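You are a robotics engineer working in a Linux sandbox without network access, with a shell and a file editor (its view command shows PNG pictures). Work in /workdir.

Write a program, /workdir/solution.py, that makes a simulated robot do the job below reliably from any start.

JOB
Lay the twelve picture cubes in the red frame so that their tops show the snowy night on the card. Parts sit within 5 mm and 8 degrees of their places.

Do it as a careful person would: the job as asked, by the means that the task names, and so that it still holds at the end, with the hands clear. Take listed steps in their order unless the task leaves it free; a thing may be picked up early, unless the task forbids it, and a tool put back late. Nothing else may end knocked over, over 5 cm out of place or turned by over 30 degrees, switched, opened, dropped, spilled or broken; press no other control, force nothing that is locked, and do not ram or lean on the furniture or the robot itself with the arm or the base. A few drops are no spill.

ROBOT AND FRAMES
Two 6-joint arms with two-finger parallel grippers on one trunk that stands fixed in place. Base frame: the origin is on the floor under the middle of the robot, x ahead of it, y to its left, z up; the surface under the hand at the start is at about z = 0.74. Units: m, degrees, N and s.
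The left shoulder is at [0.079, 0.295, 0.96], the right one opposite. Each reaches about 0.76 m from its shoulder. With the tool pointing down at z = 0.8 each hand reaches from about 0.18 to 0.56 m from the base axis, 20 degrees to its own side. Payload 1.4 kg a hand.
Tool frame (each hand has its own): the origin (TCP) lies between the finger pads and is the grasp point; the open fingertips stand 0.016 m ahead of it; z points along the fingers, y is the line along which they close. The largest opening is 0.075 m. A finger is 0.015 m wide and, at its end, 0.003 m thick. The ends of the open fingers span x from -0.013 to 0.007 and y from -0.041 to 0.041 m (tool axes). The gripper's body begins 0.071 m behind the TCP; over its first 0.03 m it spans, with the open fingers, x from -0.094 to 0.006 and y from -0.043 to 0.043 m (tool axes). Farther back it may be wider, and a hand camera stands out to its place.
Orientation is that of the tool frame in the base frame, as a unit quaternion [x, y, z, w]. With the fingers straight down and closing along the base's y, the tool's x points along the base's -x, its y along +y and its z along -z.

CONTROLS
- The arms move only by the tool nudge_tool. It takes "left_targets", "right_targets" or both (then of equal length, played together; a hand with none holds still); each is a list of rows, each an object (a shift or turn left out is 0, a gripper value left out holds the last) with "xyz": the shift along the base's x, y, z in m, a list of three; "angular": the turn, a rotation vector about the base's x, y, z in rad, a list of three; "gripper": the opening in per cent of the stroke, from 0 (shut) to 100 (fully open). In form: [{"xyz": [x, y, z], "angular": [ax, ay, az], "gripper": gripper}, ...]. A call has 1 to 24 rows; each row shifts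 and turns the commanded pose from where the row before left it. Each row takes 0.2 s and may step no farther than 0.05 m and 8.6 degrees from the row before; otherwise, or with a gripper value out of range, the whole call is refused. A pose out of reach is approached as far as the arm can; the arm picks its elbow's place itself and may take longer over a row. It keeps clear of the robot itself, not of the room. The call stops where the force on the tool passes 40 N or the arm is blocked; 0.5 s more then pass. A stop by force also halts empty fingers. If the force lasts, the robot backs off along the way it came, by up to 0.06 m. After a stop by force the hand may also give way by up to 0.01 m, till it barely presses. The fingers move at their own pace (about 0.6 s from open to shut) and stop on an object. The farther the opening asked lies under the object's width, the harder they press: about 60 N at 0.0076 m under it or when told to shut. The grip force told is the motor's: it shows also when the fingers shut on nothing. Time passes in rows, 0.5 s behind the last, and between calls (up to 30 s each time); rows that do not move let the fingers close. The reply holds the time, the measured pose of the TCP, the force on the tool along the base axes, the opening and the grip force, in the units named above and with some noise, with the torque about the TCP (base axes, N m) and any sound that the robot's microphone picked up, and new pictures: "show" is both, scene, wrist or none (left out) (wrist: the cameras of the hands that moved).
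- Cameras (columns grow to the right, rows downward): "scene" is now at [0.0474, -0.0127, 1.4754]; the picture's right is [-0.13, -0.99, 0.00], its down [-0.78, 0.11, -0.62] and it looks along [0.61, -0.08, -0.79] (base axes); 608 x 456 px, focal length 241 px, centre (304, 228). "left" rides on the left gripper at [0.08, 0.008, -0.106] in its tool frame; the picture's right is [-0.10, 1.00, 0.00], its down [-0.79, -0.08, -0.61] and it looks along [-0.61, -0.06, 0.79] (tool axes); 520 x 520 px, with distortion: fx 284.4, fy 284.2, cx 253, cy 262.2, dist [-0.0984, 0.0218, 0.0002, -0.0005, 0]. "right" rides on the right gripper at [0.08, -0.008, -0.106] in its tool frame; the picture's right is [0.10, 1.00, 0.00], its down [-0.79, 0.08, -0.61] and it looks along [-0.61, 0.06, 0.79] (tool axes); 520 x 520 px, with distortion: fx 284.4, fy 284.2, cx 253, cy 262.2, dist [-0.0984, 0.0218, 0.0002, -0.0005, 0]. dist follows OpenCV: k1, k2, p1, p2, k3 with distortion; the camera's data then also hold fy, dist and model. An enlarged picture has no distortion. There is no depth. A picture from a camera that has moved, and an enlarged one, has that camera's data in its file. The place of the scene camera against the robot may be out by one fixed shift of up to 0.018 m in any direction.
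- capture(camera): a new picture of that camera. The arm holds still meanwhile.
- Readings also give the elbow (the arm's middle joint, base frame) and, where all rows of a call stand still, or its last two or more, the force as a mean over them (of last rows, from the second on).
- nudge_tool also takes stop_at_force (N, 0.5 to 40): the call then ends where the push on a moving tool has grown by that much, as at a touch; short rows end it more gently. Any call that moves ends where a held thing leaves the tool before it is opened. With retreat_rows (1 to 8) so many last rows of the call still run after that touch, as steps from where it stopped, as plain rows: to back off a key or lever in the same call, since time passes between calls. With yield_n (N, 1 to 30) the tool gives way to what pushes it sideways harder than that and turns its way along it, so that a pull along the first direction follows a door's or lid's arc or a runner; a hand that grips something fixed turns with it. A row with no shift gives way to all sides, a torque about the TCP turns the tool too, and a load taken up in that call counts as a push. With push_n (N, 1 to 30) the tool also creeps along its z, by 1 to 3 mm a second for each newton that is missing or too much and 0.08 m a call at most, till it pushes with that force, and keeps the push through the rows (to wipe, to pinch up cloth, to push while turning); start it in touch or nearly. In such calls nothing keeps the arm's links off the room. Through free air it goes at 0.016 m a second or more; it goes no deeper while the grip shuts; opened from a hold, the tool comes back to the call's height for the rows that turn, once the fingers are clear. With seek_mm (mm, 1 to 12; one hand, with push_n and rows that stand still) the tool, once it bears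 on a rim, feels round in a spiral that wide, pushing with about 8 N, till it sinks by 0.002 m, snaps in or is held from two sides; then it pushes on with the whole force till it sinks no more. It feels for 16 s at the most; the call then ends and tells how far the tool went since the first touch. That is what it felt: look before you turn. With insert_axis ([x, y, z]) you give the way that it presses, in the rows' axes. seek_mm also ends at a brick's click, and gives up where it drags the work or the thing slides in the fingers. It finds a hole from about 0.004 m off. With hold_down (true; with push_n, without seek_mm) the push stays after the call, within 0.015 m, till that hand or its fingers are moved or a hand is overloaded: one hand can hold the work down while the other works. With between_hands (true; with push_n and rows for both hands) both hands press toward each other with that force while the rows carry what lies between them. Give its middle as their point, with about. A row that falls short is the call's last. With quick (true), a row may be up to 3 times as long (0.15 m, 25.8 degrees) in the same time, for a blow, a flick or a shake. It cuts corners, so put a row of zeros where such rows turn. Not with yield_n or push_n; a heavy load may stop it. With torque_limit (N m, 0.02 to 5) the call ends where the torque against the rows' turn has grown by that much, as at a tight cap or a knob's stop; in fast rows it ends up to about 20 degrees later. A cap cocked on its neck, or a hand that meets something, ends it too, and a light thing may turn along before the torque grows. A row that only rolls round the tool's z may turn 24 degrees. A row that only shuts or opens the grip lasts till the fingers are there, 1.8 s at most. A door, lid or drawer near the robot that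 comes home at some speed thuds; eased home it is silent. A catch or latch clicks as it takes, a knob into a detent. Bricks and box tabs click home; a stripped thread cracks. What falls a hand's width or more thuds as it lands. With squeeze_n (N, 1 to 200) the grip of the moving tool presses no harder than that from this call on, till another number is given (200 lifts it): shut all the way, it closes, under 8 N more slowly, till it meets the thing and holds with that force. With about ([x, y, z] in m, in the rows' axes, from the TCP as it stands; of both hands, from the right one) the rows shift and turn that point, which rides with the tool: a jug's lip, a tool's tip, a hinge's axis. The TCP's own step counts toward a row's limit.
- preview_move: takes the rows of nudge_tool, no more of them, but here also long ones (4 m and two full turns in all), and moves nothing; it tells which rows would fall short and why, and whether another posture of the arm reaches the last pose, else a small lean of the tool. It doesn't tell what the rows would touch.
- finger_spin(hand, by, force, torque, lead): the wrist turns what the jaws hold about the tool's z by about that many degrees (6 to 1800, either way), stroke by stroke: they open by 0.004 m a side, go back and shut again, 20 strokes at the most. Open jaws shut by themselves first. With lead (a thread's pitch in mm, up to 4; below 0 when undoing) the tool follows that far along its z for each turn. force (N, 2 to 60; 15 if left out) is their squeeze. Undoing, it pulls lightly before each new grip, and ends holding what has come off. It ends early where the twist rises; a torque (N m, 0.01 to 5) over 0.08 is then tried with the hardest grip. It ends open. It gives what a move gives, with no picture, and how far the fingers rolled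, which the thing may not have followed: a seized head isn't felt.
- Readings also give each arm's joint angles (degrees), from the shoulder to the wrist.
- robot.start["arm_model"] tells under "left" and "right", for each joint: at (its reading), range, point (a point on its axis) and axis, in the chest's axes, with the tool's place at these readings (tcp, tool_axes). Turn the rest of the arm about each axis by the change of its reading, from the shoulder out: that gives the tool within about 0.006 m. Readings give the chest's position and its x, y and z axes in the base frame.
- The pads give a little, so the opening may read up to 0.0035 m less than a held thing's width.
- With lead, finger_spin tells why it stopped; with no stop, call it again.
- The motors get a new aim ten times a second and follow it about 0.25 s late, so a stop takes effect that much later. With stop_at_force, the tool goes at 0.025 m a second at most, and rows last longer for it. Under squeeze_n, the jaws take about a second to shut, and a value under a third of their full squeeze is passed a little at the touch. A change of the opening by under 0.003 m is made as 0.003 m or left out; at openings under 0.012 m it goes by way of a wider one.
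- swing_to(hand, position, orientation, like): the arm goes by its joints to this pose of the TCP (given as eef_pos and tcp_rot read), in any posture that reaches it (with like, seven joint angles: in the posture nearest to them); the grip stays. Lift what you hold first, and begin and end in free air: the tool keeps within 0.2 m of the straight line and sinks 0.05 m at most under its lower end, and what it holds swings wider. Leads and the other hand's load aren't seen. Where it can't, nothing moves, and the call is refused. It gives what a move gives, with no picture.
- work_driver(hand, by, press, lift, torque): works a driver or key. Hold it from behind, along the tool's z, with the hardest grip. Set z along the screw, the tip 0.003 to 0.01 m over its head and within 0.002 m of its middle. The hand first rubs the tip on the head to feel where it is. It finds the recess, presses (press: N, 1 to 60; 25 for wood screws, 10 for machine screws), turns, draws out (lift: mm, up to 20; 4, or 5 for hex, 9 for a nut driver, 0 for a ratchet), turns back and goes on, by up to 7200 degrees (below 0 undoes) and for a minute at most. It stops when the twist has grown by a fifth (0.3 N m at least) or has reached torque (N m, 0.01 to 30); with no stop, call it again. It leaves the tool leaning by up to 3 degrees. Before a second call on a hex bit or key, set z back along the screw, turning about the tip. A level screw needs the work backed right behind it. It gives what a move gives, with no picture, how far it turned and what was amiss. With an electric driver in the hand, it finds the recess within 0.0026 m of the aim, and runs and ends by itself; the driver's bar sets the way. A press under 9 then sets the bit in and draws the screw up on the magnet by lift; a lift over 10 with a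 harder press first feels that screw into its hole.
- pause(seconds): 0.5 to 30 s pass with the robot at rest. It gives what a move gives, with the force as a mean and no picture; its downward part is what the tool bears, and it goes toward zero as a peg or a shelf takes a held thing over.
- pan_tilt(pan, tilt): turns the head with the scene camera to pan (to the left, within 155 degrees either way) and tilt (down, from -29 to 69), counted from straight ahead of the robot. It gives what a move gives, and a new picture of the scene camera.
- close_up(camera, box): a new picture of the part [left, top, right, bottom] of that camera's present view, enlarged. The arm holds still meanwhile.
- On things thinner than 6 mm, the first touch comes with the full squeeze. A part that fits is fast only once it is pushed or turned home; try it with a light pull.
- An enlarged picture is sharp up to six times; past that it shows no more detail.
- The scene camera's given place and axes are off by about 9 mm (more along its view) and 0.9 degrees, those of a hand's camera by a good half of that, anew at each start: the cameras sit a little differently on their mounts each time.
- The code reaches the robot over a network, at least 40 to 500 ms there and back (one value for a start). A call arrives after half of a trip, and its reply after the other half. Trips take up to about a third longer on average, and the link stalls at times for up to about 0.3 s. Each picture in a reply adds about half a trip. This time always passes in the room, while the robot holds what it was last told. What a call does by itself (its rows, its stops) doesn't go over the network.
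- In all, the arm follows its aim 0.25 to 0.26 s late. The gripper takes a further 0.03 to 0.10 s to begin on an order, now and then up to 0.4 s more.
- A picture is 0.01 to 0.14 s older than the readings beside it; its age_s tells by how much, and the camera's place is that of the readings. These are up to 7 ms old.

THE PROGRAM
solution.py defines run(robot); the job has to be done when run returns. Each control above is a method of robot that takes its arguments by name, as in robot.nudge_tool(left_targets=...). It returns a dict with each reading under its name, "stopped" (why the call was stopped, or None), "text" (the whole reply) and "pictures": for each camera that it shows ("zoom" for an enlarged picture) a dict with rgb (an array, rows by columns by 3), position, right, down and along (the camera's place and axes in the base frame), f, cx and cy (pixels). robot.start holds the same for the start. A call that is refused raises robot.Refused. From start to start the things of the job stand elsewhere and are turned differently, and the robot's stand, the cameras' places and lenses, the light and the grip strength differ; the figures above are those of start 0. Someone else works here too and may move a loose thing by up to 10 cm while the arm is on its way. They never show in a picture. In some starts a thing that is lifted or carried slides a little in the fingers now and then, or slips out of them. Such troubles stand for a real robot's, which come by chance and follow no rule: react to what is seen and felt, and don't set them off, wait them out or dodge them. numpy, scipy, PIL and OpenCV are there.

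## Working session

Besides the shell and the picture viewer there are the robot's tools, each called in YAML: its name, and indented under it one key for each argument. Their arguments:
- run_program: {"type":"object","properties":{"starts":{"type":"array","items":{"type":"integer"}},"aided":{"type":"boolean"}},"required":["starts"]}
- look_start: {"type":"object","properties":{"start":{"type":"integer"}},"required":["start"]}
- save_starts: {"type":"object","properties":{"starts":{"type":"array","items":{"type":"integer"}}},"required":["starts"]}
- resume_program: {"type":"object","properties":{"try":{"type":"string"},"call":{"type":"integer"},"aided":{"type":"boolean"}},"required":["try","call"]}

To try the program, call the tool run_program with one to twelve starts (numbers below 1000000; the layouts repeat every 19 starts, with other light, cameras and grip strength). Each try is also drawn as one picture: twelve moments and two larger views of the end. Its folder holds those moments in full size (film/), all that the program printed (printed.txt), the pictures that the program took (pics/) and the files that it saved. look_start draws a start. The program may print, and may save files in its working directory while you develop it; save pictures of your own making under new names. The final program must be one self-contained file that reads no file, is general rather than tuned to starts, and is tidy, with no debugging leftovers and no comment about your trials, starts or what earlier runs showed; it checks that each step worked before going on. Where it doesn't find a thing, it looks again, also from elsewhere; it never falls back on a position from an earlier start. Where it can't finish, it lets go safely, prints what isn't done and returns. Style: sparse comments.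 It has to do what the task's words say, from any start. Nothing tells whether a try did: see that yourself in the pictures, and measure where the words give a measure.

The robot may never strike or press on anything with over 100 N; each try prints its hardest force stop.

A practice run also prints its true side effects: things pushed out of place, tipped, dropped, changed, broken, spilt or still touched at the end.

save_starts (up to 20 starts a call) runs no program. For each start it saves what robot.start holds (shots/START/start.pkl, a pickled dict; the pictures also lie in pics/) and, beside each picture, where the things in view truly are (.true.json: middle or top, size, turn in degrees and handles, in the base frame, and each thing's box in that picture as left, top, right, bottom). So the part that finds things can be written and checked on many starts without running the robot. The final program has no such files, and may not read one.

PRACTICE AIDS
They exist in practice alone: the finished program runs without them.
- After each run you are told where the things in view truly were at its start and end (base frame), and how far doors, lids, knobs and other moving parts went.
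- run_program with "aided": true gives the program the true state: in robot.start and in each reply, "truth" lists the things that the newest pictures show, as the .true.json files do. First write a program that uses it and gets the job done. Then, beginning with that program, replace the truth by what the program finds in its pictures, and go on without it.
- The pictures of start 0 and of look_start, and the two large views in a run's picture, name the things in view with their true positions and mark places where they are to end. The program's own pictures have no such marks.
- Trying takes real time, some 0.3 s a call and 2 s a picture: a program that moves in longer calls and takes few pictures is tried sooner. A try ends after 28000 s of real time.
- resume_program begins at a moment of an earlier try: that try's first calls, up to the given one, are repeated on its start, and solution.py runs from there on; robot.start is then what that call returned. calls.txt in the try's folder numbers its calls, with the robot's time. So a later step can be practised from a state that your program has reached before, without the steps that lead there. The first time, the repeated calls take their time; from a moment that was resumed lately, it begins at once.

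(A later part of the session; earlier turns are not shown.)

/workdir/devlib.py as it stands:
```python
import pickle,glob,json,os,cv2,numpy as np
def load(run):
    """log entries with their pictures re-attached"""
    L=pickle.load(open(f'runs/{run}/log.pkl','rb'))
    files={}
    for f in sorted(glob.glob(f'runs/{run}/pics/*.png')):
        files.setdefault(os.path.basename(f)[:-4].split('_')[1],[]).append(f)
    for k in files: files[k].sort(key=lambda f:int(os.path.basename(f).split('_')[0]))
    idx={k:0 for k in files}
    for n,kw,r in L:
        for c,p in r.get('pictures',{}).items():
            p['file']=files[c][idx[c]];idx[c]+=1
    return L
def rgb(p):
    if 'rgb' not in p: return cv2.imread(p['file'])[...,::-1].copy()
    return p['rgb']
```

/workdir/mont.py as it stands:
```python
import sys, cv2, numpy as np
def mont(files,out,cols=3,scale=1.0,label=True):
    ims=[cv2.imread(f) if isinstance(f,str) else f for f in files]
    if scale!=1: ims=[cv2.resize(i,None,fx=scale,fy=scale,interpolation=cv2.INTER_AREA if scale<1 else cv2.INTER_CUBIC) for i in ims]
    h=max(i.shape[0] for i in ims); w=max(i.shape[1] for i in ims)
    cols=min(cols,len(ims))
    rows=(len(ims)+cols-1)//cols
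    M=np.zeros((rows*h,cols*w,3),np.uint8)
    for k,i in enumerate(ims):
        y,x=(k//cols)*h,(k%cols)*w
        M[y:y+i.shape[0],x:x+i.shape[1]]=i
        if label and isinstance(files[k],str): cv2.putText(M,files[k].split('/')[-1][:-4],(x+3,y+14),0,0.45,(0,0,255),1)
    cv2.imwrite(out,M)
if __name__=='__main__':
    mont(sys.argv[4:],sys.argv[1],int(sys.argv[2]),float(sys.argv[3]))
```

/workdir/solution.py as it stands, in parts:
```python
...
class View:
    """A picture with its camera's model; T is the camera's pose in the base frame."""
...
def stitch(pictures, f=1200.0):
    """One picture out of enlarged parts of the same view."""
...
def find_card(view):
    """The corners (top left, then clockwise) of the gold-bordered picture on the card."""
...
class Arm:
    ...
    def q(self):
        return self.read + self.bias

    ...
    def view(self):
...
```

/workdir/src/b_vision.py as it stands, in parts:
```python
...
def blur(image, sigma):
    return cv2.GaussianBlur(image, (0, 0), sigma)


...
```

run_program:
  starts: [210,211,212,213,214,215,216,217,218,226]

```text
start 210: the program ran to its end; ended at 834 s after 318 calls; force stops 0; side effects: none; picture: runs/018_start210/film.png
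truly, at the start (base frame, m): red cube frame middle [0.422, -0.089, 0.752], turned -4.0 degrees; picture cube middle [0.415, 0.038, 0.76], turned -115.0 degrees; picture cube middle [0.415, -0.372, 0.76], turned -99.0 degrees; picture cube middle [0.67, -0.072, 0.76], turned 122.0 degrees; picture cube middle [0.377, 0.313, 0.76], turned -6.0 degrees; picture cube middle [0.34, -0.31, 0.76], turned 5.0 degrees; picture cube middle [0.49, 0.059, 0.76], turned 161.0 degrees; picture cube middle [0.548, -0.273, 0.76], turned 4.0 degrees; picture cube middle [0.535, -0.384, 0.76], turned -93.0 degrees; picture cube middle [0.641, 0.117, 0.76], turned -96.0 degrees; picture cube middle [0.515, 0.229, 0.76], turned 149.0 degrees; picture cube middle [0.422, -0.23, 0.76], turned -143.0 degrees; picture cube middle [0.585, -0.184, 0.76], turned -12.0 degrees
truly, at the end (base frame, m): red cube frame middle [0.422, -0.089, 0.752], turned -5.0 degrees; picture cube middle [0.366, -0.046, 0.769], turned -5.0 degrees; picture cube middle [0.406, -0.048, 0.769], turned -4.0 degrees; picture cube middle [0.446, -0.052, 0.769], turned -4.0 degrees; picture cube middle [0.486, -0.055, 0.769], turned -4.0 degrees; picture cube middle [0.363, -0.086, 0.769], turned -4.0 degrees; picture cube middle [0.403, -0.089, 0.769], turned -5.0 degrees; picture cube middle [0.443, -0.092, 0.769], turned -5.0 degrees; picture cube middle [0.483, -0.095, 0.769], turned -4.0 degrees; picture cube middle [0.359, -0.126, 0.769], turned -5.0 degrees; picture cube middle [0.4, -0.129, 0.769], turned -5.0 degrees; picture cube middle [0.44, -0.132, 0.769], turned -5.0 degrees; picture cube middle [0.48, -0.135, 0.769], turned -4.0 degrees
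All twelve cubes lie in the frame and show the card.
troubles: [(78, 'a cube is not where it was')] cpu 27

start 211: the program ran to its end; ended at 881 s after 335 calls; force stops 0; side effects: none; picture: runs/018_start211/film.png
truly, at the start (base frame, m): red cube frame middle [0.473, -0.14, 0.752], turned -90.0 degrees; picture cube middle [0.418, 0.019, 0.76], turned 96.0 degrees; picture cube middle [0.3, -0.365, 0.76], turned -122.0 degrees; picture cube middle [0.595, -0.071, 0.76], turned -38.0 degrees; picture cube middle [0.455, 0.214, 0.76], turned -139.0 degrees; picture cube middle [0.501, -0.449, 0.76], turned 169.0 degrees; picture cube middle [0.541, 0.084, 0.76], turned 2.0 degrees; picture cube middle [0.577, -0.441, 0.76], turned -100.0 degrees; picture cube middle [0.428, -0.298, 0.76], turned -125.0 degrees; picture cube middle [0.458, 0.143, 0.76], turned -124.0 degrees; picture cube middle [0.488, 0.02, 0.76], turned 176.0 degrees; picture cube middle [0.312, -0.219, 0.76], turned 76.0 degrees; picture cube middle [0.426, -0.526, 0.76], turned 80.0 degrees
truly, at the end (base frame, m): red cube frame middle [0.473, -0.14, 0.752], turned -90.0 degrees; picture cube middle [0.515, -0.08, 0.769], turned -90.0 degrees; picture cube middle [0.515, -0.122, 0.769], turned -90.0 degrees; picture cube middle [0.515, -0.162, 0.769], turned -90.0 degrees; picture cube middle [0.515, -0.202, 0.769], turned -90.0 degrees; picture cube middle [0.475, -0.081, 0.769], turned -90.0 degrees; picture cube middle [0.475, -0.122, 0.769], turned -90.0 degrees; picture cube middle [0.475, -0.162, 0.769], turned -90.0 degrees; picture cube middle [0.475, -0.202, 0.769], turned -90.0 degrees; picture cube middle [0.435, -0.08, 0.769], turned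 -90.0 degrees; picture cube middle [0.434, -0.122, 0.769], turned -90.0 degrees; picture cube middle [0.434, -0.162, 0.769], turned -90.0 degrees; picture cube middle [0.434, -0.202, 0.769], turned -90.0 degrees
All twelve cubes lie in the frame and show the card.
troubles: [(61, 'a cube is not where it was')] cpu 30

start 212: the program ran to its end; ended at 1060 s after 398 calls; force stops 0; side effects: none; picture: runs/018_start212/film.png
truly, at the start (base frame, m): red cube frame middle [0.392, -0.102, 0.752], turned 124.0 degrees; picture cube middle [0.408, 0.303, 0.76], turned 26.0 degrees; picture cube middle [0.299, -0.34, 0.76], turned -120.0 degrees; picture cube middle [0.659, 0.154, 0.76], turned 48.0 degrees; picture cube middle [0.449, 0.07, 0.76], turned 53.0 degrees; picture cube middle [0.42, -0.266, 0.76], turned 66.0 degrees; picture cube middle [0.308, 0.108, 0.76], turned -22.0 degrees; picture cube middle [0.564, -0.377, 0.76], turned 138.0 degrees; picture cube middle [0.372, -0.356, 0.76], turned -108.0 degrees; picture cube middle [0.462, 0.203, 0.76], turned -96.0 degrees; picture cube middle [0.574, 0.107, 0.76], turned -140.0 degrees; picture cube middle [0.231, -0.162, 0.76], turned -127.0 degrees; picture cube middle [0.528, -0.277, 0.76], turned 107.0 degrees; picture card middle [0.748, -0.14, 0.855], turned -66.0 degrees
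truly, at the end (base frame, m): red cube frame middle [0.393, -0.102, 0.752], turned 125.0 degrees; picture cube middle [0.396, -0.175, 0.769], turned 125.0 degrees; picture cube middle [0.373, -0.142, 0.769], turned 125.0 degrees; picture cube middle [0.351, -0.109, 0.769], turned 125.0 degrees; picture cube middle [0.327, -0.076, 0.769], turned 125.0 degrees; picture cube middle [0.429, -0.152, 0.769], turned 125.0 degrees; picture cube middle [0.406, -0.119, 0.769], turned 125.0 degrees; picture cube middle [0.384, -0.086, 0.769], turned 125.0 degrees; picture cube middle [0.36, -0.053, 0.769], turned 125.0 degrees; picture cube middle [0.462, -0.129, 0.769], turned 125.0 degrees; picture cube middle [0.439, -0.096, 0.769], turned 125.0 degrees; picture cube middle [0.416, -0.063, 0.769], turned 125.0 degrees; picture cube middle [0.392, -0.029, 0.769], turned 125.0 degrees
All twelve cubes lie in the frame and show the card.
troubles: [(183, 'the held thing left the tool; the '), (321, 'the held thing left the tool; the ')] cpu 40

start 213: the program ran to its end; ended at 875 s after 383 calls; force stops 0; side effects: none; picture: runs/018_start213/film.png
truly, at the start (base frame, m): red cube frame middle [0.483, -0.101, 0.752], turned 35.0 degrees; picture cube middle [0.548, 0.172, 0.76], turned 6.0 degrees; picture cube middle [0.488, -0.465, 0.76], turned -93.0 degrees; picture cube middle [0.342, 0.243, 0.76], turned 50.0 degrees; picture cube middle [0.463, 0.064, 0.76], turned 115.0 degrees; picture cube middle [0.25, -0.268, 0.76], turned 14.0 degrees; picture cube middle [0.502, 0.366, 0.76], turned 165.0 degrees; picture cube middle [0.544, -0.553, 0.76], turned 42.0 degrees; picture cube middle [0.327, -0.293, 0.76], turned -75.0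 degrees; picture cube middle [0.347, 0.098, 0.76], turned -111.0 degrees; picture cube middle [0.65, 0.153, 0.76], turned -74.0 degrees; picture cube middle [0.639, -0.4, 0.76], turned -83.0 degrees; picture cube middle [0.478, -0.294, 0.76], turned 57.0 degrees
truly, at the end (base frame, m): red cube frame middle [0.484, -0.101, 0.752], turned 35.0 degrees; picture cube middle [0.413, -0.103, 0.769], turned 35.0 degrees; picture cube middle [0.446, -0.08, 0.769], turned 35.0 degrees; picture cube middle [0.479, -0.056, 0.769], turned 35.0 degrees; picture cube middle [0.512, -0.034, 0.769], turned 35.0 degrees; picture cube middle [0.436, -0.136, 0.769], turned 35.0 degrees; picture cube middle [0.469, -0.113, 0.769], turned 35.0 degrees; picture cube middle [0.502, -0.09, 0.769], turned 35.0 degrees; picture cube middle [0.535, -0.067, 0.769], turned 35.0 degrees; picture cube middle [0.458, -0.169, 0.769], turned 35.0 degrees; picture cube middle [0.492, -0.146, 0.769], turned 35.0 degrees; picture cube middle [0.525, -0.123, 0.769], turned 35.0 degrees; picture cube middle [0.558, -0.1, 0.769], turned 35.0 degrees
All twelve cubes lie in the frame and show the card.
troubles: [(15, 'the card was not found'), (36, 'the card was not found')] cpu 34

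start 214: the program ran to its end; ended at 932 s after 400 calls; force stops 0; side effects: none; picture: runs/018_start214/film.png
truly, at the start (base frame, m): red cube frame middle [0.352, 0.107, 0.752], turned -87.0 degrees; picture cube middle [0.463, 0.428, 0.76], turned 87.0 degrees; picture cube middle [0.357, -0.351, 0.76], turned -116.0 degrees; picture cube middle [0.43, 0.337, 0.76], turned -8.0 degrees; picture cube middle [0.564, 0.074, 0.76], turned -159.0 degrees; picture cube middle [0.556, -0.154, 0.76], turned 38.0 degrees; picture cube middle [0.522, 0.235, 0.76], turned -126.0 degrees; picture cube middle [0.476, -0.392, 0.76], turned -171.0 degrees; picture cube middle [0.426, -0.122, 0.76], turned -65.0 degrees; picture cube middle [0.505, 0.157, 0.76], turned -84.0 degrees; picture cube middle [0.476, -0.224, 0.76], turned 165.0 degrees; picture cube middle [0.64, -0.292, 0.76], turned -2.0 degrees
truly, at the end (base frame, m): red cube frame middle [0.352, 0.107, 0.752], turned -87.0 degrees; picture cube middle [0.39, 0.171, 0.769], turned -87.0 degrees; picture cube middle [0.392, 0.131, 0.769], turned -87.0 degrees; picture cube middle [0.394, 0.091, 0.769], turned -87.0 degrees; picture cube middle [0.396, 0.051, 0.769], turned -87.0 degrees; picture cube middle [0.35, 0.169, 0.769], turned -87.0 degrees; picture cube middle [0.352, 0.129, 0.769], turned -87.0 degrees; picture cube middle [0.354, 0.089, 0.769], turned -87.0 degrees; picture cube middle [0.356, 0.048, 0.769], turned -87.0 degrees; picture cube middle [0.309, 0.167, 0.769], turned -87.0 degrees; picture cube middle [0.311, 0.127, 0.769], turned -87.0 degrees; picture cube middle [0.314, 0.087, 0.769], turned -87.0 degrees; picture cube middle [0.316, 0.047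, 0.769], turned -86.0 degrees
All twelve cubes lie in the frame and show the card.
troubles: [(15, 'the card was not found'), (219, 'the held thing left the tool; the ')] cpu 33

start 215: the program ran to its end; ended at 956 s after 361 calls; force stops 0; side effects: none; picture: runs/018_start215/film.png
truly, at the start (base frame, m): red cube frame middle [0.34, -0.195, 0.752], turned 165.0 degrees; picture cube middle [0.572, 0.236, 0.76], turned 2.0 degrees; picture cube middle [0.337, -0.427, 0.76], turned -58.0 degrees; picture cube middle [0.458, 0.219, 0.76], turned -121.0 degrees; picture cube middle [0.583, 0.165, 0.76], turned -113.0 degrees; picture cube middle [0.396, -0.541, 0.76], turned 153.0 degrees; picture cube middle [0.5, -0.068, 0.76], turned 3.0 degrees; picture cube middle [0.53, -0.303, 0.76], turned -5.0 degrees; picture cube middle [0.503, -0.433, 0.76], turned -122.0 degrees; picture cube middle [0.364, -0.037, 0.76], turned -133.0 degrees; picture cube middle [0.612, -0.003, 0.76], turned 0.0 degrees; picture cube middle [0.532, -0.227, 0.76], turned -156.0 degrees; picture cube middle [0.564, -0.095, 0.76], turned -100.0 degrees
truly, at the end (base frame, m): red cube frame middle [0.34, -0.195, 0.752], turned 165.0 degrees; picture cube middle [0.388, -0.251, 0.769], turned 165.0 degrees; picture cube middle [0.35, -0.241, 0.769], turned 165.0 degrees; picture cube middle [0.311, -0.23, 0.769], turned 165.0 degrees; picture cube middle [0.272, -0.22, 0.769], turned 165.0 degrees; picture cube middle [0.399, -0.213, 0.769], turned 165.0 degrees; picture cube middle [0.36, -0.202, 0.769], turned 165.0 degrees; picture cube middle [0.321, -0.191, 0.769], turned 165.0 degrees; picture cube middle [0.282, -0.18, 0.769],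 turned 165.0 degrees; picture cube middle [0.41, -0.174, 0.769], turned 165.0 degrees; picture cube middle [0.371, -0.162, 0.769], turned 165.0 degrees; picture cube middle [0.333, -0.152, 0.769], turned 165.0 degrees; picture cube middle [0.294, -0.141, 0.769], turned 165.0 degrees
All twelve cubes lie in the frame and show the card.
troubles: [(212, 'the frame is not where it was')] cpu 34

start 216: the program ran to its end; ended at 897 s after 342 calls; force stops 0; side effects: none; picture: runs/018_start216/film.png
truly, at the start (base frame, m): red cube frame middle [0.503, -0.201, 0.752], turned -176.0 degrees; picture cube middle [0.429, 0.163, 0.76], turned -165.0 degrees; picture cube middle [0.449, -0.569, 0.76], turned -101.0 degrees; picture cube middle [0.531, -0.074, 0.76], turned -32.0 degrees; picture cube middle [0.536, 0.124, 0.76], turned -75.0 degrees; picture cube middle [0.612, -0.544, 0.76], turned -24.0 degrees; picture cube middle [0.351, -0.045, 0.76], turned 96.0 degrees; picture cube middle [0.315, -0.302, 0.76], turned -90.0 degrees; picture cube middle [0.349, -0.387, 0.76], turned -64.0 degrees; picture cube middle [0.539, 0.0, 0.76], turned -113.0 degrees; picture cube middle [0.465, 0.023, 0.76], turned -69.0 degrees; picture cube middle [0.626, -0.402, 0.76], turned 110.0 degrees; picture cube middle [0.481, -0.427, 0.76], turned -92.0 degrees
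truly, at the end (base frame, m): red cube frame middle [0.503, -0.202, 0.752], turned -176.0 degrees; picture cube middle [0.567, -0.239, 0.769], turned -176.0 degrees; picture cube middle [0.527, -0.241, 0.769], turned -176.0 degrees; picture cube middle [0.487, -0.244, 0.769], turned -176.0 degrees; picture cube middle [0.447, -0.246, 0.769], turned -176.0 degrees; picture cube middle [0.565, -0.199, 0.769], turned -176.0 degrees; picture cube middle [0.525, -0.201, 0.769], turned -176.0 degrees; picture cube middle [0.485, -0.204, 0.769], turned -176.0 degrees; picture cube middle [0.444, -0.206, 0.769], turned -176.0 degrees; picture cube middle [0.562, -0.158, 0.769], turned -176.0 degrees; picture cube middle [0.522, -0.16, 0.769], turned -176.0 degrees; picture cube middle [0.482, -0.163, 0.769], turned -176.0 degrees; picture cube middle [0.442, -0.166, 0.769], turned -176.0 degrees
All twelve cubes lie in the frame and show the card.
troubles: [] cpu 37

start 217: the program ran to its end; ended at 936 s after 340 calls; force stops 0; side effects: none; picture: runs/018_start217/film.png
truly, at the start (base frame, m): red cube frame middle [0.487, -0.003, 0.752], turned -80.0 degrees; picture cube middle [0.552, 0.153, 0.76], turned 130.0 degrees; picture cube middle [0.528, -0.286, 0.76], turned -91.0 degrees; picture cube middle [0.363, 0.178, 0.76], turned -165.0 degrees; picture cube middle [0.519, 0.37, 0.76], turned -159.0 degrees; picture cube middle [0.398, -0.441, 0.76], turned 23.0 degrees; picture cube middle [0.462, 0.173, 0.76], turned 157.0 degrees; picture cube middle [0.624, -0.382, 0.76], turned 11.0 degrees; picture cube middle [0.395, -0.287, 0.76], turned -103.0 degrees; picture cube middle [0.336, 0.251, 0.76], turned -69.0 degrees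; picture cube middle [0.555, 0.255, 0.76], turned -97.0 degrees; picture cube middle [0.57, -0.159, 0.76], turned -114.0 degrees; picture cube middle [0.593, -0.258, 0.76], turned 103.0 degrees
truly, at the end (base frame, m): red cube frame middle [0.487, -0.004, 0.752], turned -80.0 degrees; picture cube middle [0.517, 0.062, 0.769], turned -80.0 degrees; picture cube middle [0.525, 0.022, 0.769], turned -80.0 degrees; picture cube middle [0.532, -0.017, 0.769], turned -80.0 degrees; picture cube middle [0.539, -0.057, 0.769], turned -80.0 degrees; picture cube middle [0.478, 0.054, 0.769], turned -80.0 degrees; picture cube middle [0.485, 0.015, 0.769], turned -80.0 degrees; picture cube middle [0.492, -0.025, 0.769], turned -80.0 degrees; picture cube middle [0.5, -0.064, 0.769], turned -80.0 degrees; picture cube middle [0.438, 0.047, 0.769], turned -79.0 degrees; picture cube middle [0.446, 0.007, 0.769], turned -80.0 degrees; picture cube middle [0.453, -0.032, 0.769], turned -80.0 degrees; picture cube middle [0.46, -0.071, 0.769], turned -80.0 degrees
All twelve cubes lie in the frame and show the card.
troubles: [] cpu 38

start 218: the program ran to its end; ended at 832 s after 316 calls; force stops 0; side effects: none; picture: runs/018_start218/film.png
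truly, at the start (base frame, m): red cube frame middle [0.405, -0.026, 0.752], turned 172.0 degrees; picture cube middle [0.64, -0.043, 0.76], turned -32.0 degrees; picture cube middle [0.555, -0.356, 0.76], turned -117.0 degrees; picture cube middle [0.616, 0.354, 0.76], turned 157.0 degrees; picture cube middle [0.511, 0.383, 0.76], turned 31.0 degrees; picture cube middle [0.309, -0.154, 0.76], turned 169.0 degrees; picture cube middle [0.354, 0.402, 0.76], turned -13.0 degrees; picture cube middle [0.57, -0.231, 0.76], turned -119.0 degrees; picture cube middle [0.481, -0.213, 0.76], turned -58.0 degrees; picture cube middle [0.492, 0.165, 0.76], turned -115.0 degrees; picture cube middle [0.272, 0.187, 0.76], turned 169.0 degrees; picture cube middle [0.611, 0.128, 0.76], turned 175.0 degrees; picture cube middle [0.619, 0.054, 0.76], turned 49.0 degrees
truly, at the end (base frame, m): red cube frame middle [0.405, -0.026, 0.752], turned 172.0 degrees; picture cube middle [0.461, -0.073, 0.769], turned 172.0 degrees; picture cube middle [0.421, -0.068, 0.769], turned 172.0 degrees; picture cube middle [0.382, -0.062, 0.769], turned 172.0 degrees; picture cube middle [0.342, -0.057, 0.769], turned 172.0 degrees; picture cube middle [0.466, -0.033, 0.769], turned 172.0 degrees; picture cube middle [0.427, -0.028, 0.769], turned 172.0 degrees; picture cube middle [0.387, -0.023, 0.769], turned 172.0 degrees; picture cube middle [0.347, -0.017, 0.769], turned 172.0 degrees; picture cube middle [0.472, 0.006, 0.769], turned 172.0 degrees; picture cube middle [0.432, 0.012, 0.769], turned 172.0 degrees; picture cube middle [0.393, 0.017, 0.769], turned 172.0 degrees; picture cube middle [0.352, 0.023, 0.769], turned 172.0 degrees
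All twelve cubes lie in the frame and show the card.
troubles: [] cpu 27

start 226: the program ran to its end; ended at 945 s after 369 calls; force stops 0; side effects: none; picture: runs/018_start226/film.png
truly, at the start (base frame, m): red cube frame middle [0.542, -0.118, 0.752], turned 94.0 degrees; picture cube middle [0.469, 0.1, 0.76], turned 120.0 degrees; picture cube middle [0.421, -0.407, 0.76], turned -76.0 degrees; picture cube middle [0.546, 0.076, 0.76], turned -150.0 degrees; picture cube middle [0.639, 0.157, 0.76], turned 111.0 degrees; picture cube middle [0.408, -0.145, 0.76], turned 86.0 degrees; picture cube middle [0.399, -0.062, 0.76], turned 95.0 degrees; picture cube middle [0.652, -0.443, 0.76], turned 80.0 degrees; picture cube middle [0.5, -0.29, 0.76], turned -58.0 degrees; picture cube middle [0.502, 0.198, 0.76], turned -63.0 degrees; picture cube middle [0.636, 0.338, 0.76], turned -86.0 degrees; picture cube middle [0.752, -0.28, 0.76], turned -122.0 degrees; picture cube middle [0.288, -0.18, 0.76], turned -40.0 degrees
truly, at the end (base frame, m): red cube frame middle [0.542, -0.118, 0.752], turned 94.0 degrees; picture cube middle [0.508, -0.182, 0.769], turned 94.0 degrees; picture cube middle [0.504, -0.142, 0.769], turned 94.0 degrees; picture cube middle [0.502, -0.103, 0.769], turned 94.0 degrees; picture cube middle [0.499, -0.062, 0.769], turned 94.0 degrees; picture cube middle [0.548, -0.18, 0.769], turned 94.0 degrees; picture cube middle [0.545, -0.14, 0.769], turned 94.0 degrees; picture cube middle [0.543, -0.1, 0.769], turned 94.0 degrees; picture cube middle [0.54, -0.059, 0.769], turned 94.0 degrees; picture cube middle [0.588, -0.177, 0.769], turned 94.0 degrees; picture cube middle [0.585, -0.137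, 0.769], turned 94.0 degrees; picture cube middle [0.583, -0.097, 0.769], turned 94.0 degrees; picture cube middle [0.58, -0.057, 0.769], turned 94.0 degrees
All twelve cubes lie in the frame and show the card.
troubles: [(75, 'a cube is not where it was')] cpu 38
```

```bash
cd /workdir && cat > t51.py <<'E'
import sys
from solution import *
from devlib import load,rgb
from mont import mont
def scenes(L):
    out=[];Z=[]
    for i,(n,kw,r) in enumerate(L+[('',0,0)]):
        if n=='close_up': Z.append(r['pictures']['zoom'])
        elif Z: out.append((i-1,Z));Z=[]
    return out
def getview(Z): return View(stitch([dict(p,rgb=rgb(p)) for p in Z]))
if __name__=='__main__':
    ims=[]
    for run,k in (('018_start213',0),('018_start213',1),('018_start213',2),('018_start214',0)):
        i,Z=scenes(load(run))[k];view=getview(Z);q=find_card(view);print(run,i,None if q is None else q.round())
        im=view.rgb.clip(0,255).astype(np.uint8)[...,::-1];ims.append(cv2.resize(im,(760,480),interpolation=cv2.INTER_AREA))
    mont(ims,'v/a.png',2)
E
python3 t51.py; awk '$1>=203 && $1<=230' runs/018_start215/dev.txt | cut -c1-160
```

```text
018_start213 15 None
018_start213 36 None
018_start213 57 [[1192.  259.]
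 [1582.  308.]
 [1511.  574.]
 [1154.  517.]]
018_start214 15 None
205 sight 3 0.96 0.96 0.74 [-0.5 -6.7 -0.1  1.   0.3  0.3]
206 sight 3 0.93 0.9 0.6 [ 0.4 -2.2  0.5  0.3 -0.4  0.1]
206 miss [  1.3  -3.  -18.    0.1  -0.7   0.1]
207 sight 3 0.93 0.85 0.53 [ 0.7 -0.2 -0.3  0.1 -0.   0.1]
207 miss [ 1.3 -1.  -2.3  0.  -0.1  0.2]
208 sight 3 0.92 0.86 0.52 [ 0.2  0.5  0.1 -0.   0.1  0.2]
208 miss [0.8 1.2 0.3 0.1 0.1 0.3]
210 lifted
210 hold 3 0.91 0.81 0.0389 [ 0.0051 -0.0003  0.0273] [-0.2 -0.3 -0.  -0.1  0.2 -0.3]
212 hold 3 0.9 0.85 0.0389 [ 0.0054 -0.0004  0.0269] [ 0.3 -0.  -0.4  0.1  0.1 -0.2]
212 frame 0.24 [ 0.3  3.9  6.4  0.1 -0.9  0.1]
212 TROUBLE the frame is not where it was
215 hold 3 0.9 0.8 0.0389 [ 0.0052 -0.0005  0.0273] [-0.2 -0.2  0.4  0.2 -0.2 -0.2]
219 sight 3 0.94 0.96 0.75 [-2.2  0.7  3.6  0.6 -0.1 -0.2]
```

View /workdir/v/a.png

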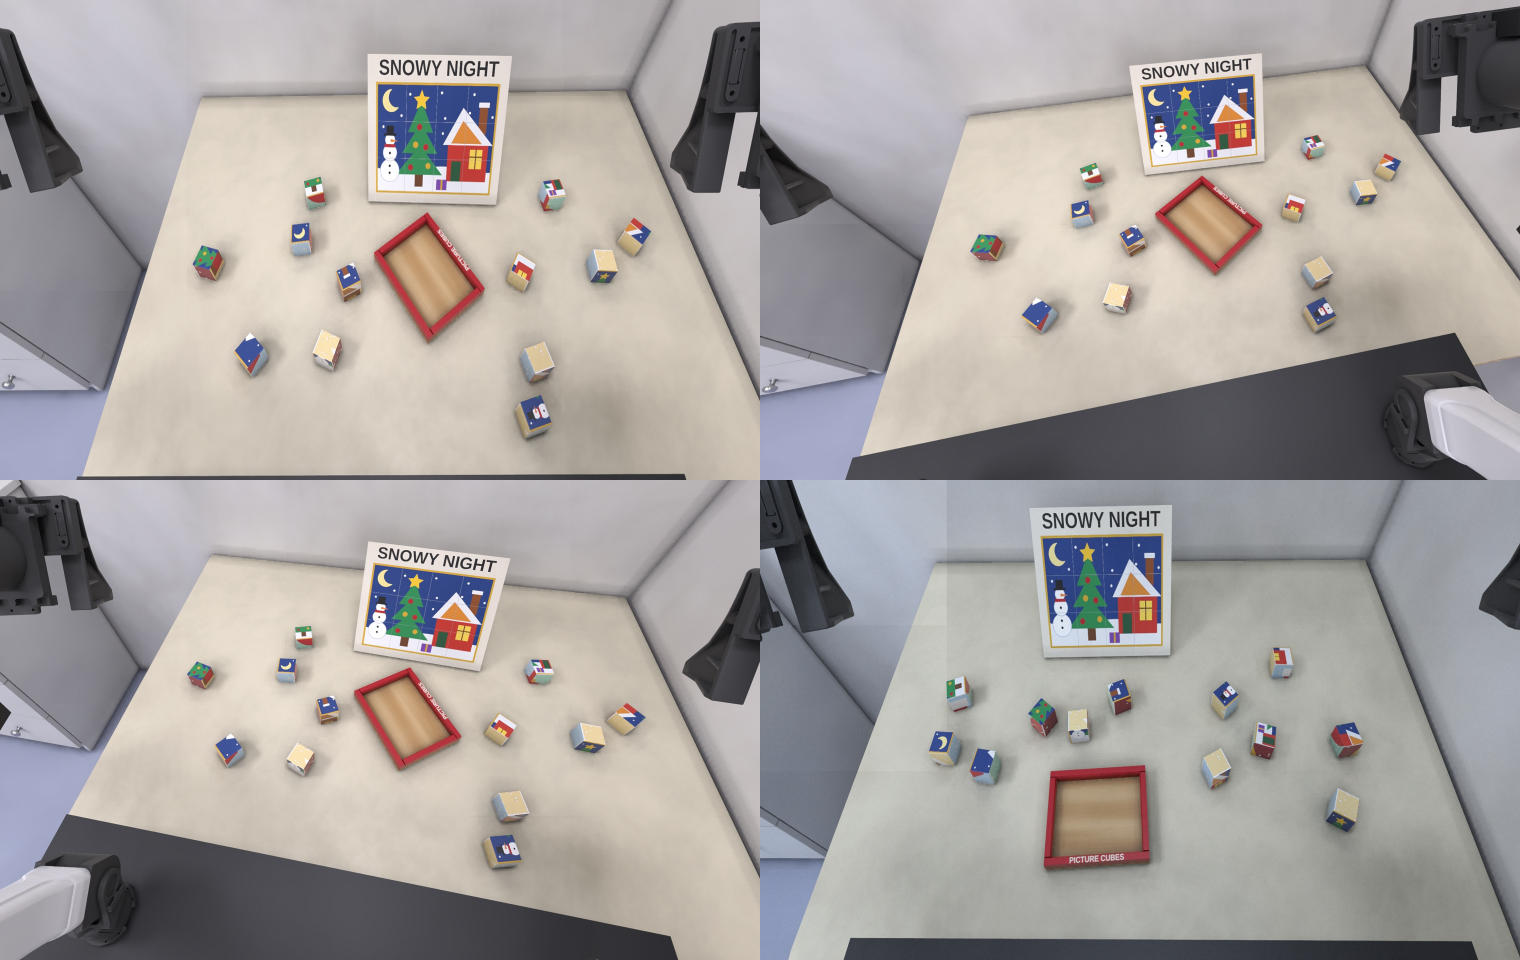

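```bash
cd /workdir && cat t51.py && grep -n "def find_card" -A70 src/b_vision.py && grep -v " ok " v/mc0.txt | tail -20; wc -l v/mc0.txt; ps aux | grep t46 | head
```

```text
import sys
from solution import *
from devlib import load,rgb
from mont import mont
def scenes(L):
    out=[];Z=[]
    for i,(n,kw,r) in enumerate(L+[('',0,0)]):
        if n=='close_up': Z.append(r['pictures']['zoom'])
        elif Z: out.append((i-1,Z));Z=[]
    return out
def getview(Z): return View(stitch([dict(p,rgb=rgb(p)) for p in Z]))
if __name__=='__main__':
    ims=[]
    for run,k in (('018_start213',0),('018_start213',1),('018_start213',2),('018_start214',0)):
        i,Z=scenes(load(run))[k];view=getview(Z);q=find_card(view);print(run,i,None if q is None else q.round())
        im=view.rgb.clip(0,255).astype(np.uint8)[...,::-1];ims.append(cv2.resize(im,(760,480),interpolation=cv2.INTER_AREA))
    mont(ims,'v/a.png',2)
265:def find_card(view):
266-    """The corners (top left, then clockwise) of the gold-bordered picture on the card."""
267-    c = blur(view.rgb, 0.8)
268-    s = c.sum(-1) + 30
269-    night = ((c[..., 2] - np.maximum(c[..., 0], c[..., 1])) / s > 0.13).astype(np.uint8)
270-    gold = (np.minimum(c[..., 0], 1.15 * c[..., 1]) - c[..., 2]) / s
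271-    n, labels, stats, _ = cv2.connectedComponentsWithStats(cv2.morphologyEx(night, cv2.MORPH_CLOSE, np.ones((7, 7))))
272-    if n < 2:
273-        return None
274-    sky = labels == 1 + stats[1:, cv2.CC_STAT_AREA].argmax()
275-    n, labels, stats, _ = cv2.connectedComponentsWithStats((gold > 0.17).astype(np.uint8))
276-    near = np.setdiff1d(labels[cv2.dilate(sky.astype(np.uint8), np.ones((9, 9))) > 0], [0])
277-    if not len(near):
278-        return None
279-    border = near[np.argmax(stats[near, cv2.CC_STAT_WIDTH] * stats[near, cv2.CC_STAT_HEIGHT])]
280-    hull = cv2.convexHull(np.argwhere(labels == border)[:, ::-1].astype(np.float32))[:, 0]
281-    quad = np.array([hull[np.argmax(hull @ d)] for d in ((-1, -1), (1, -1), (1, 1), (-1, 1))], float)
282-    for reach in (7, 3):
283-        lines = []
284-        for a, b in zip(quad, np.roll(quad, -1, 0)):
285-            if norm(b - a) < 80:
286-                return None
287-            out = unit(np.array([b[1] - a[1], a[0] - b[0]]))
288-            base = a + np.linspace(0.04, 0.96, 80)[:, None] * (b - a)
289-            steps = span(reach, 0.25)
290-            blue = view.sample(base[:, None] + steps[:, None] * out, c[..., 2] - c[..., 0] * 0.5)
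291-            golden = view.sample(base[:, None] + (steps[2:-2] - 2)[:, None] * out, gold) > 0.1
292-            rise = (blue[:, 4:] - blue[:, :-4]) * golden
293-            points = (base + steps[2:-2][rise.argmax(1)][:, None] * out)[rise.max(1) > 6]
294-            if len(points) < 40:
295-                return None
296-            vx, vy, x, y = cv2.fitLine(points.astype(np.float32), cv2.DIST_WELSCH, 0.7, 0.01, 0.01)[:, 0]
297-            lines.append(np.cross([x, y, 1], [x + vx, y + vy, 1]).astype(float))
298-        meets = np.cross(np.roll(lines, 1, 0), lines)
299-        quad = meets[:, :2] / meets[:, 2:]
300-    return quad
301-
302-
303-def card_pose(view, quad):
304-    """Pose of the card's picture: x to its right, y up it, z out of it."""
305-    corners = np.c_[np.array([(-1, 1), (1, 1), (1, -1), (-1, -1)]) * CARD_PICTURE / 2, np.zeros(4)]
306-    K = np.array([[view.f[0], 0, view.c[0]], [0, view.f[1], view.c[1]], [0, 0, 1]])
307-    _, turn, shift = cv2.solvePnP(corners, quad, K, None, flags=cv2.SOLVEPNP_IPPE)
308-    turn, shift = cv2.solvePnPRefineLM(corners, quad, K, None, turn, shift)
309-    return view.T @ pose(rot(turn[:, 0]), shift[:, 0])
310-
311-
312-class Tiles:
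313-    """The card's picture cut into its twelve squares, numbered row by row from the top left."""
314-
315-    def __init__(self, view, quad):
316-        size = np.array([COLS, ROWS]) * TILE_PX
317-        H = cv2.getPerspectiveTransform(quad.astype(np.float32),
318-                                        (np.array([(0, 0), (1, 0), (1, 1), (0, 1)]) * size - 0.5).astype(np.float32))
319-        picture = cv2.warpPerspective(view.rgb, H, tuple(size), flags=cv2.INTER_CUBIC).clip(0, 255)
320-        self.images = []
321-        for r, c in grid(range(ROWS), range(COLS)):
322-            inside = picture[r * TILE_PX + 2:(r + 1) * TILE_PX - 2, c * TILE_PX + 2:(c + 1) * TILE_PX - 2]
323-            self.images.append(cv2.copyMakeBorder(inside, 2, 2, 2, 2, cv2.BORDER_REPLICATE))
324-        self.edges = [self.print_edges(image) for image in self.images]
325-        turned = [traits(np.rot90(image, k).copy()) for image in self.images for k in range(4)]
326-        self.traits = [np.reshape(rows, (len(self.images), 4, -1)) for rows in zip(*turned)]
327-
328-    @staticmethod
329-    def print_edges(image):
330-        soft = blur(image, 0.8)
331-        gx, gy = (cv2.Sobel(soft, cv2.CV_32F, *d) / 8 for d in ((1, 0), (0, 1)))
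332-        angle = 0.5 * np.arctan2(2 * (gx * gy).sum(-1), (gx * gx - gy * gy).sum(-1))
333-        n = np.stack([np.cos(angle), np.sin(angle)], -1).astype(np.float32)
334-        slope = norm(gx * n[..., :1] + gy * n[..., 1:])
335-        uv = grid(range(TILE_PX), range(TILE_PX))[:, ::-1].reshape(TILE_PX, TILE_PX, 2).astype(np.float32)
30 BAD 12 22 [ 0.46 -0.03] 132 35 ('1r0.0 2r0.0 3r5.3F 3r>5.7 3r>2.9 3r0.0', [])
57 v/mc0.txt
agent     6387  0.0  0.0   4320  2640 ?        S    22:52   0:00 grep t46
```

```bash
cd /workdir && cat > t52.py <<'E'
from t51 import *
ims=[]
for run,k in (('018_start213',0),('018_start213',1),('018_start213',2),('018_start214',0)):
    i,Z=scenes(load(run))[k];view=getview(Z)
    c = blur(view.rgb, 0.8); s = c.sum(-1) + 30
    night = ((c[..., 2] - np.maximum(c[..., 0], c[..., 1])) / s > 0.13).astype(np.uint8)
    gold = (np.minimum(c[..., 0], 1.15 * c[..., 1]) - c[..., 2]) / s
    n, labels, stats, _ = cv2.connectedComponentsWithStats(cv2.morphologyEx(night, cv2.MORPH_CLOSE, np.ones((7, 7))))
    o=np.argsort(-stats[1:,4])[:3]+1
    print(run,k,view.rgb.shape,stats[o].tolist())
    im=view.rgb.clip(0,255).astype(np.uint8)[...,::-1].copy()
    im[night>0]=(255,255,0); im[gold>0.17]=(0,0,255)
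    ims.append(cv2.resize(im,(760,480),interpolation=cv2.INTER_AREA))
mont(ims,'v/a.png',2)
E
python3 t52.py; grep -n "find_card" -B12 -A25 src/e_task.py
```

```text
018_start213 0 (1150, 2325, 3) [[1157, 203, 366, 210, 38243], [721, 811, 84, 67, 3179], [1594, 948, 90, 80, 2707]]
018_start213 1 (1512, 2425, 3) [[1221, 241, 358, 227, 35721], [838, 949, 92, 77, 3863], [1745, 937, 91, 86, 2640]]
018_start213 2 (1508, 2425, 3) [[1170, 268, 403, 250, 39560], [1564, 1116, 98, 83, 3499], [690, 810, 80, 66, 3065]]
018_start214 0 (1152, 2323, 3) [[865, 136, 361, 208, 38657], [645, 645, 67, 58, 2667], [518, 604, 70, 48, 1939]]
41-        size = self.head.size * self.head.f[0] / 1200
42-        starts = [np.linspace(a, b - s, math.ceil((b - a - 2) / (s - 2))) for a, b, s in zip(low, high, size)]
43-        view = View(stitch([self.robot.close_up(camera="scene", box=[*map(float, at), *map(float, at + size)])
44-                            ["pictures"]["zoom"] for at in grid(*starts)]))
45-        view.T = self.scene_fix @ view.T
46-        return view
47-
48-    def first_look(self, pan, tilt):
49-        self.head, self.scene_fix = View(self.robot.pan_tilt(pan=pan, tilt=tilt)["pictures"]["scene"]), np.eye(4)
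50-        for arm in self.arms:
51-            arm.bias, arm.mount, arm.balance = np.zeros(6), arm.given_mount, 1.0
52-        view = self.photograph()
53:        quad = find_card(view)
54-        if quad is None:
55-            raise Trouble("the card was not found")
56-        F = search_frame(view, (0.47, 0), (0.3, 0.5), np.arange(0, 180, 4) * DEG)
57-        fit = fit_model(view, frame_edges, F, spread(20, (1, 1, 5)), (8, 5, 3, 2))
58-        if fit.support < 0.4:
59-            raise Trouble("the frame was not found")
60-        # The frame's known size shows how far the head's camera is out along its view.
61-        x, y, _ = on_plane(view, view.project(fit.T[:3, 3]), TABLE)[0]
62-        F = flat_poses([x, y, yaw_of(fit.T)], TABLE)
63-        self.scene_fix = F @ inv(fit.T)
64-        view.T = self.scene_fix @ view.T
65-        near, far = label_marks(view, F)
66-        if far > near:
67-            F = F @ pose(spin(2, math.pi))
68-        self.tiles, self.colour = Tiles(view, quad), table_colour(view, F[:3, 3])
69-        self.table = Table(F, card_pose(view, quad), on_plane(view, table_parts(view, self.colour)[0], TABLE)[:, :2])
70-        # Filling from the farthest corner leaves the tightest places nearest to the arms.
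71-        self.corner = np.where((F[:3, 3] - (0.06, 0, TABLE)) @ F[:3, :2] > 0, 1, -1)
72-        self.add_loose(view)
73-
74-    def clutter(self, view):
75-        """A mask of what lies on the table, the card apart."""
76-        mask = table_parts(view, self.colour)[1]
77-        paint(mask, view, apply(self.table.card, box_corners(CARD_HALF * (1, 1, 0)) + CARD_MIDDLE * (1, 1, 0)), 0, 2)
78-        return mask
--
150-                for score, T in flat_candidates(view, spots, 3):
151-                    s = read_cube(view, self.tiles, T, spread((5, 5, 3), (1.2, 1.2, 6)), table.others())
152-                    if score > 0.4: log('sweep', point, score, s.support, s.tile, s.T[:3, 3])  #dev
153-                    if score > 0.42 and s.support > 0.6 and self.is_new(s):
154-                        self.confirm(Cube(levelled(s.T, TABLE + HALF), s.tile))
155-
156-    def survey(self):
157-        """Finds the frame and every cube afresh."""
158-        view = self.photograph()
159-        table = self.table
160-        fit = self.find_frame(view, table.frame, spread((8, 8, 1), (0.3, 0.3, 4)), 0.14)
161-        table.move_frame(flat_poses([*fit.T[:2, 3], yaw_of(fit.T)], TABLE))
162:        quad = find_card(view)
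163-        if quad is not None:
164-            table.card = card_pose(view, quad)
165-        before, unseen = table.cubes, []
166-        table.cubes = [c for c in before if c.seated]
167-        for cube in table.cubes:
168-            s = locate_cube(view, self.tiles, cube.T, cube.tile, spread((4, 4, 0.5), (0.5, 0.5, 4)), 0.01, 12 * DEG,
169-                            table.others(cube))
170-            log('  in', cube.tile, round(s.match, 2), round(s.support, 2), offset(table.frame @ cell(cube.tile), s.T))  #dev
171-            if s.match > 0.7 and near_cell(inv(table.frame) @ s.T, cube.tile):
172-                cube.seat(s.T)
173-            else:
174-                unseen.append(cube)
175-        self.add_loose(view)
176-        for cube in table.cubes:
177-            if cube.tile is None:
178-                for old in before:
179-                    if old.tile is None and norm(old.T[:3, 3] - cube.T[:3, 3]) < 0.01:
180-                        cube.T, cube.blank, cube.looks = named_like(cube.T, old.T), old.blank, old.looks
181-                self.note_faces(view, cube, cube.T)
182-        if len(table.cubes) < COUNT:
183-            self.add_strays(view)
184-        # A seated cube that wasn't seen counts as still there only if another one covers it.
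185-        gone = [c for c in unseen if not hidden(view.eye, apply(c.T, CORNERS[1::2] * (0.6, 0.6, 1)),
186-                                                [other.T for other in table.cubes if other.perched]).any()]
187-        if gone:
```

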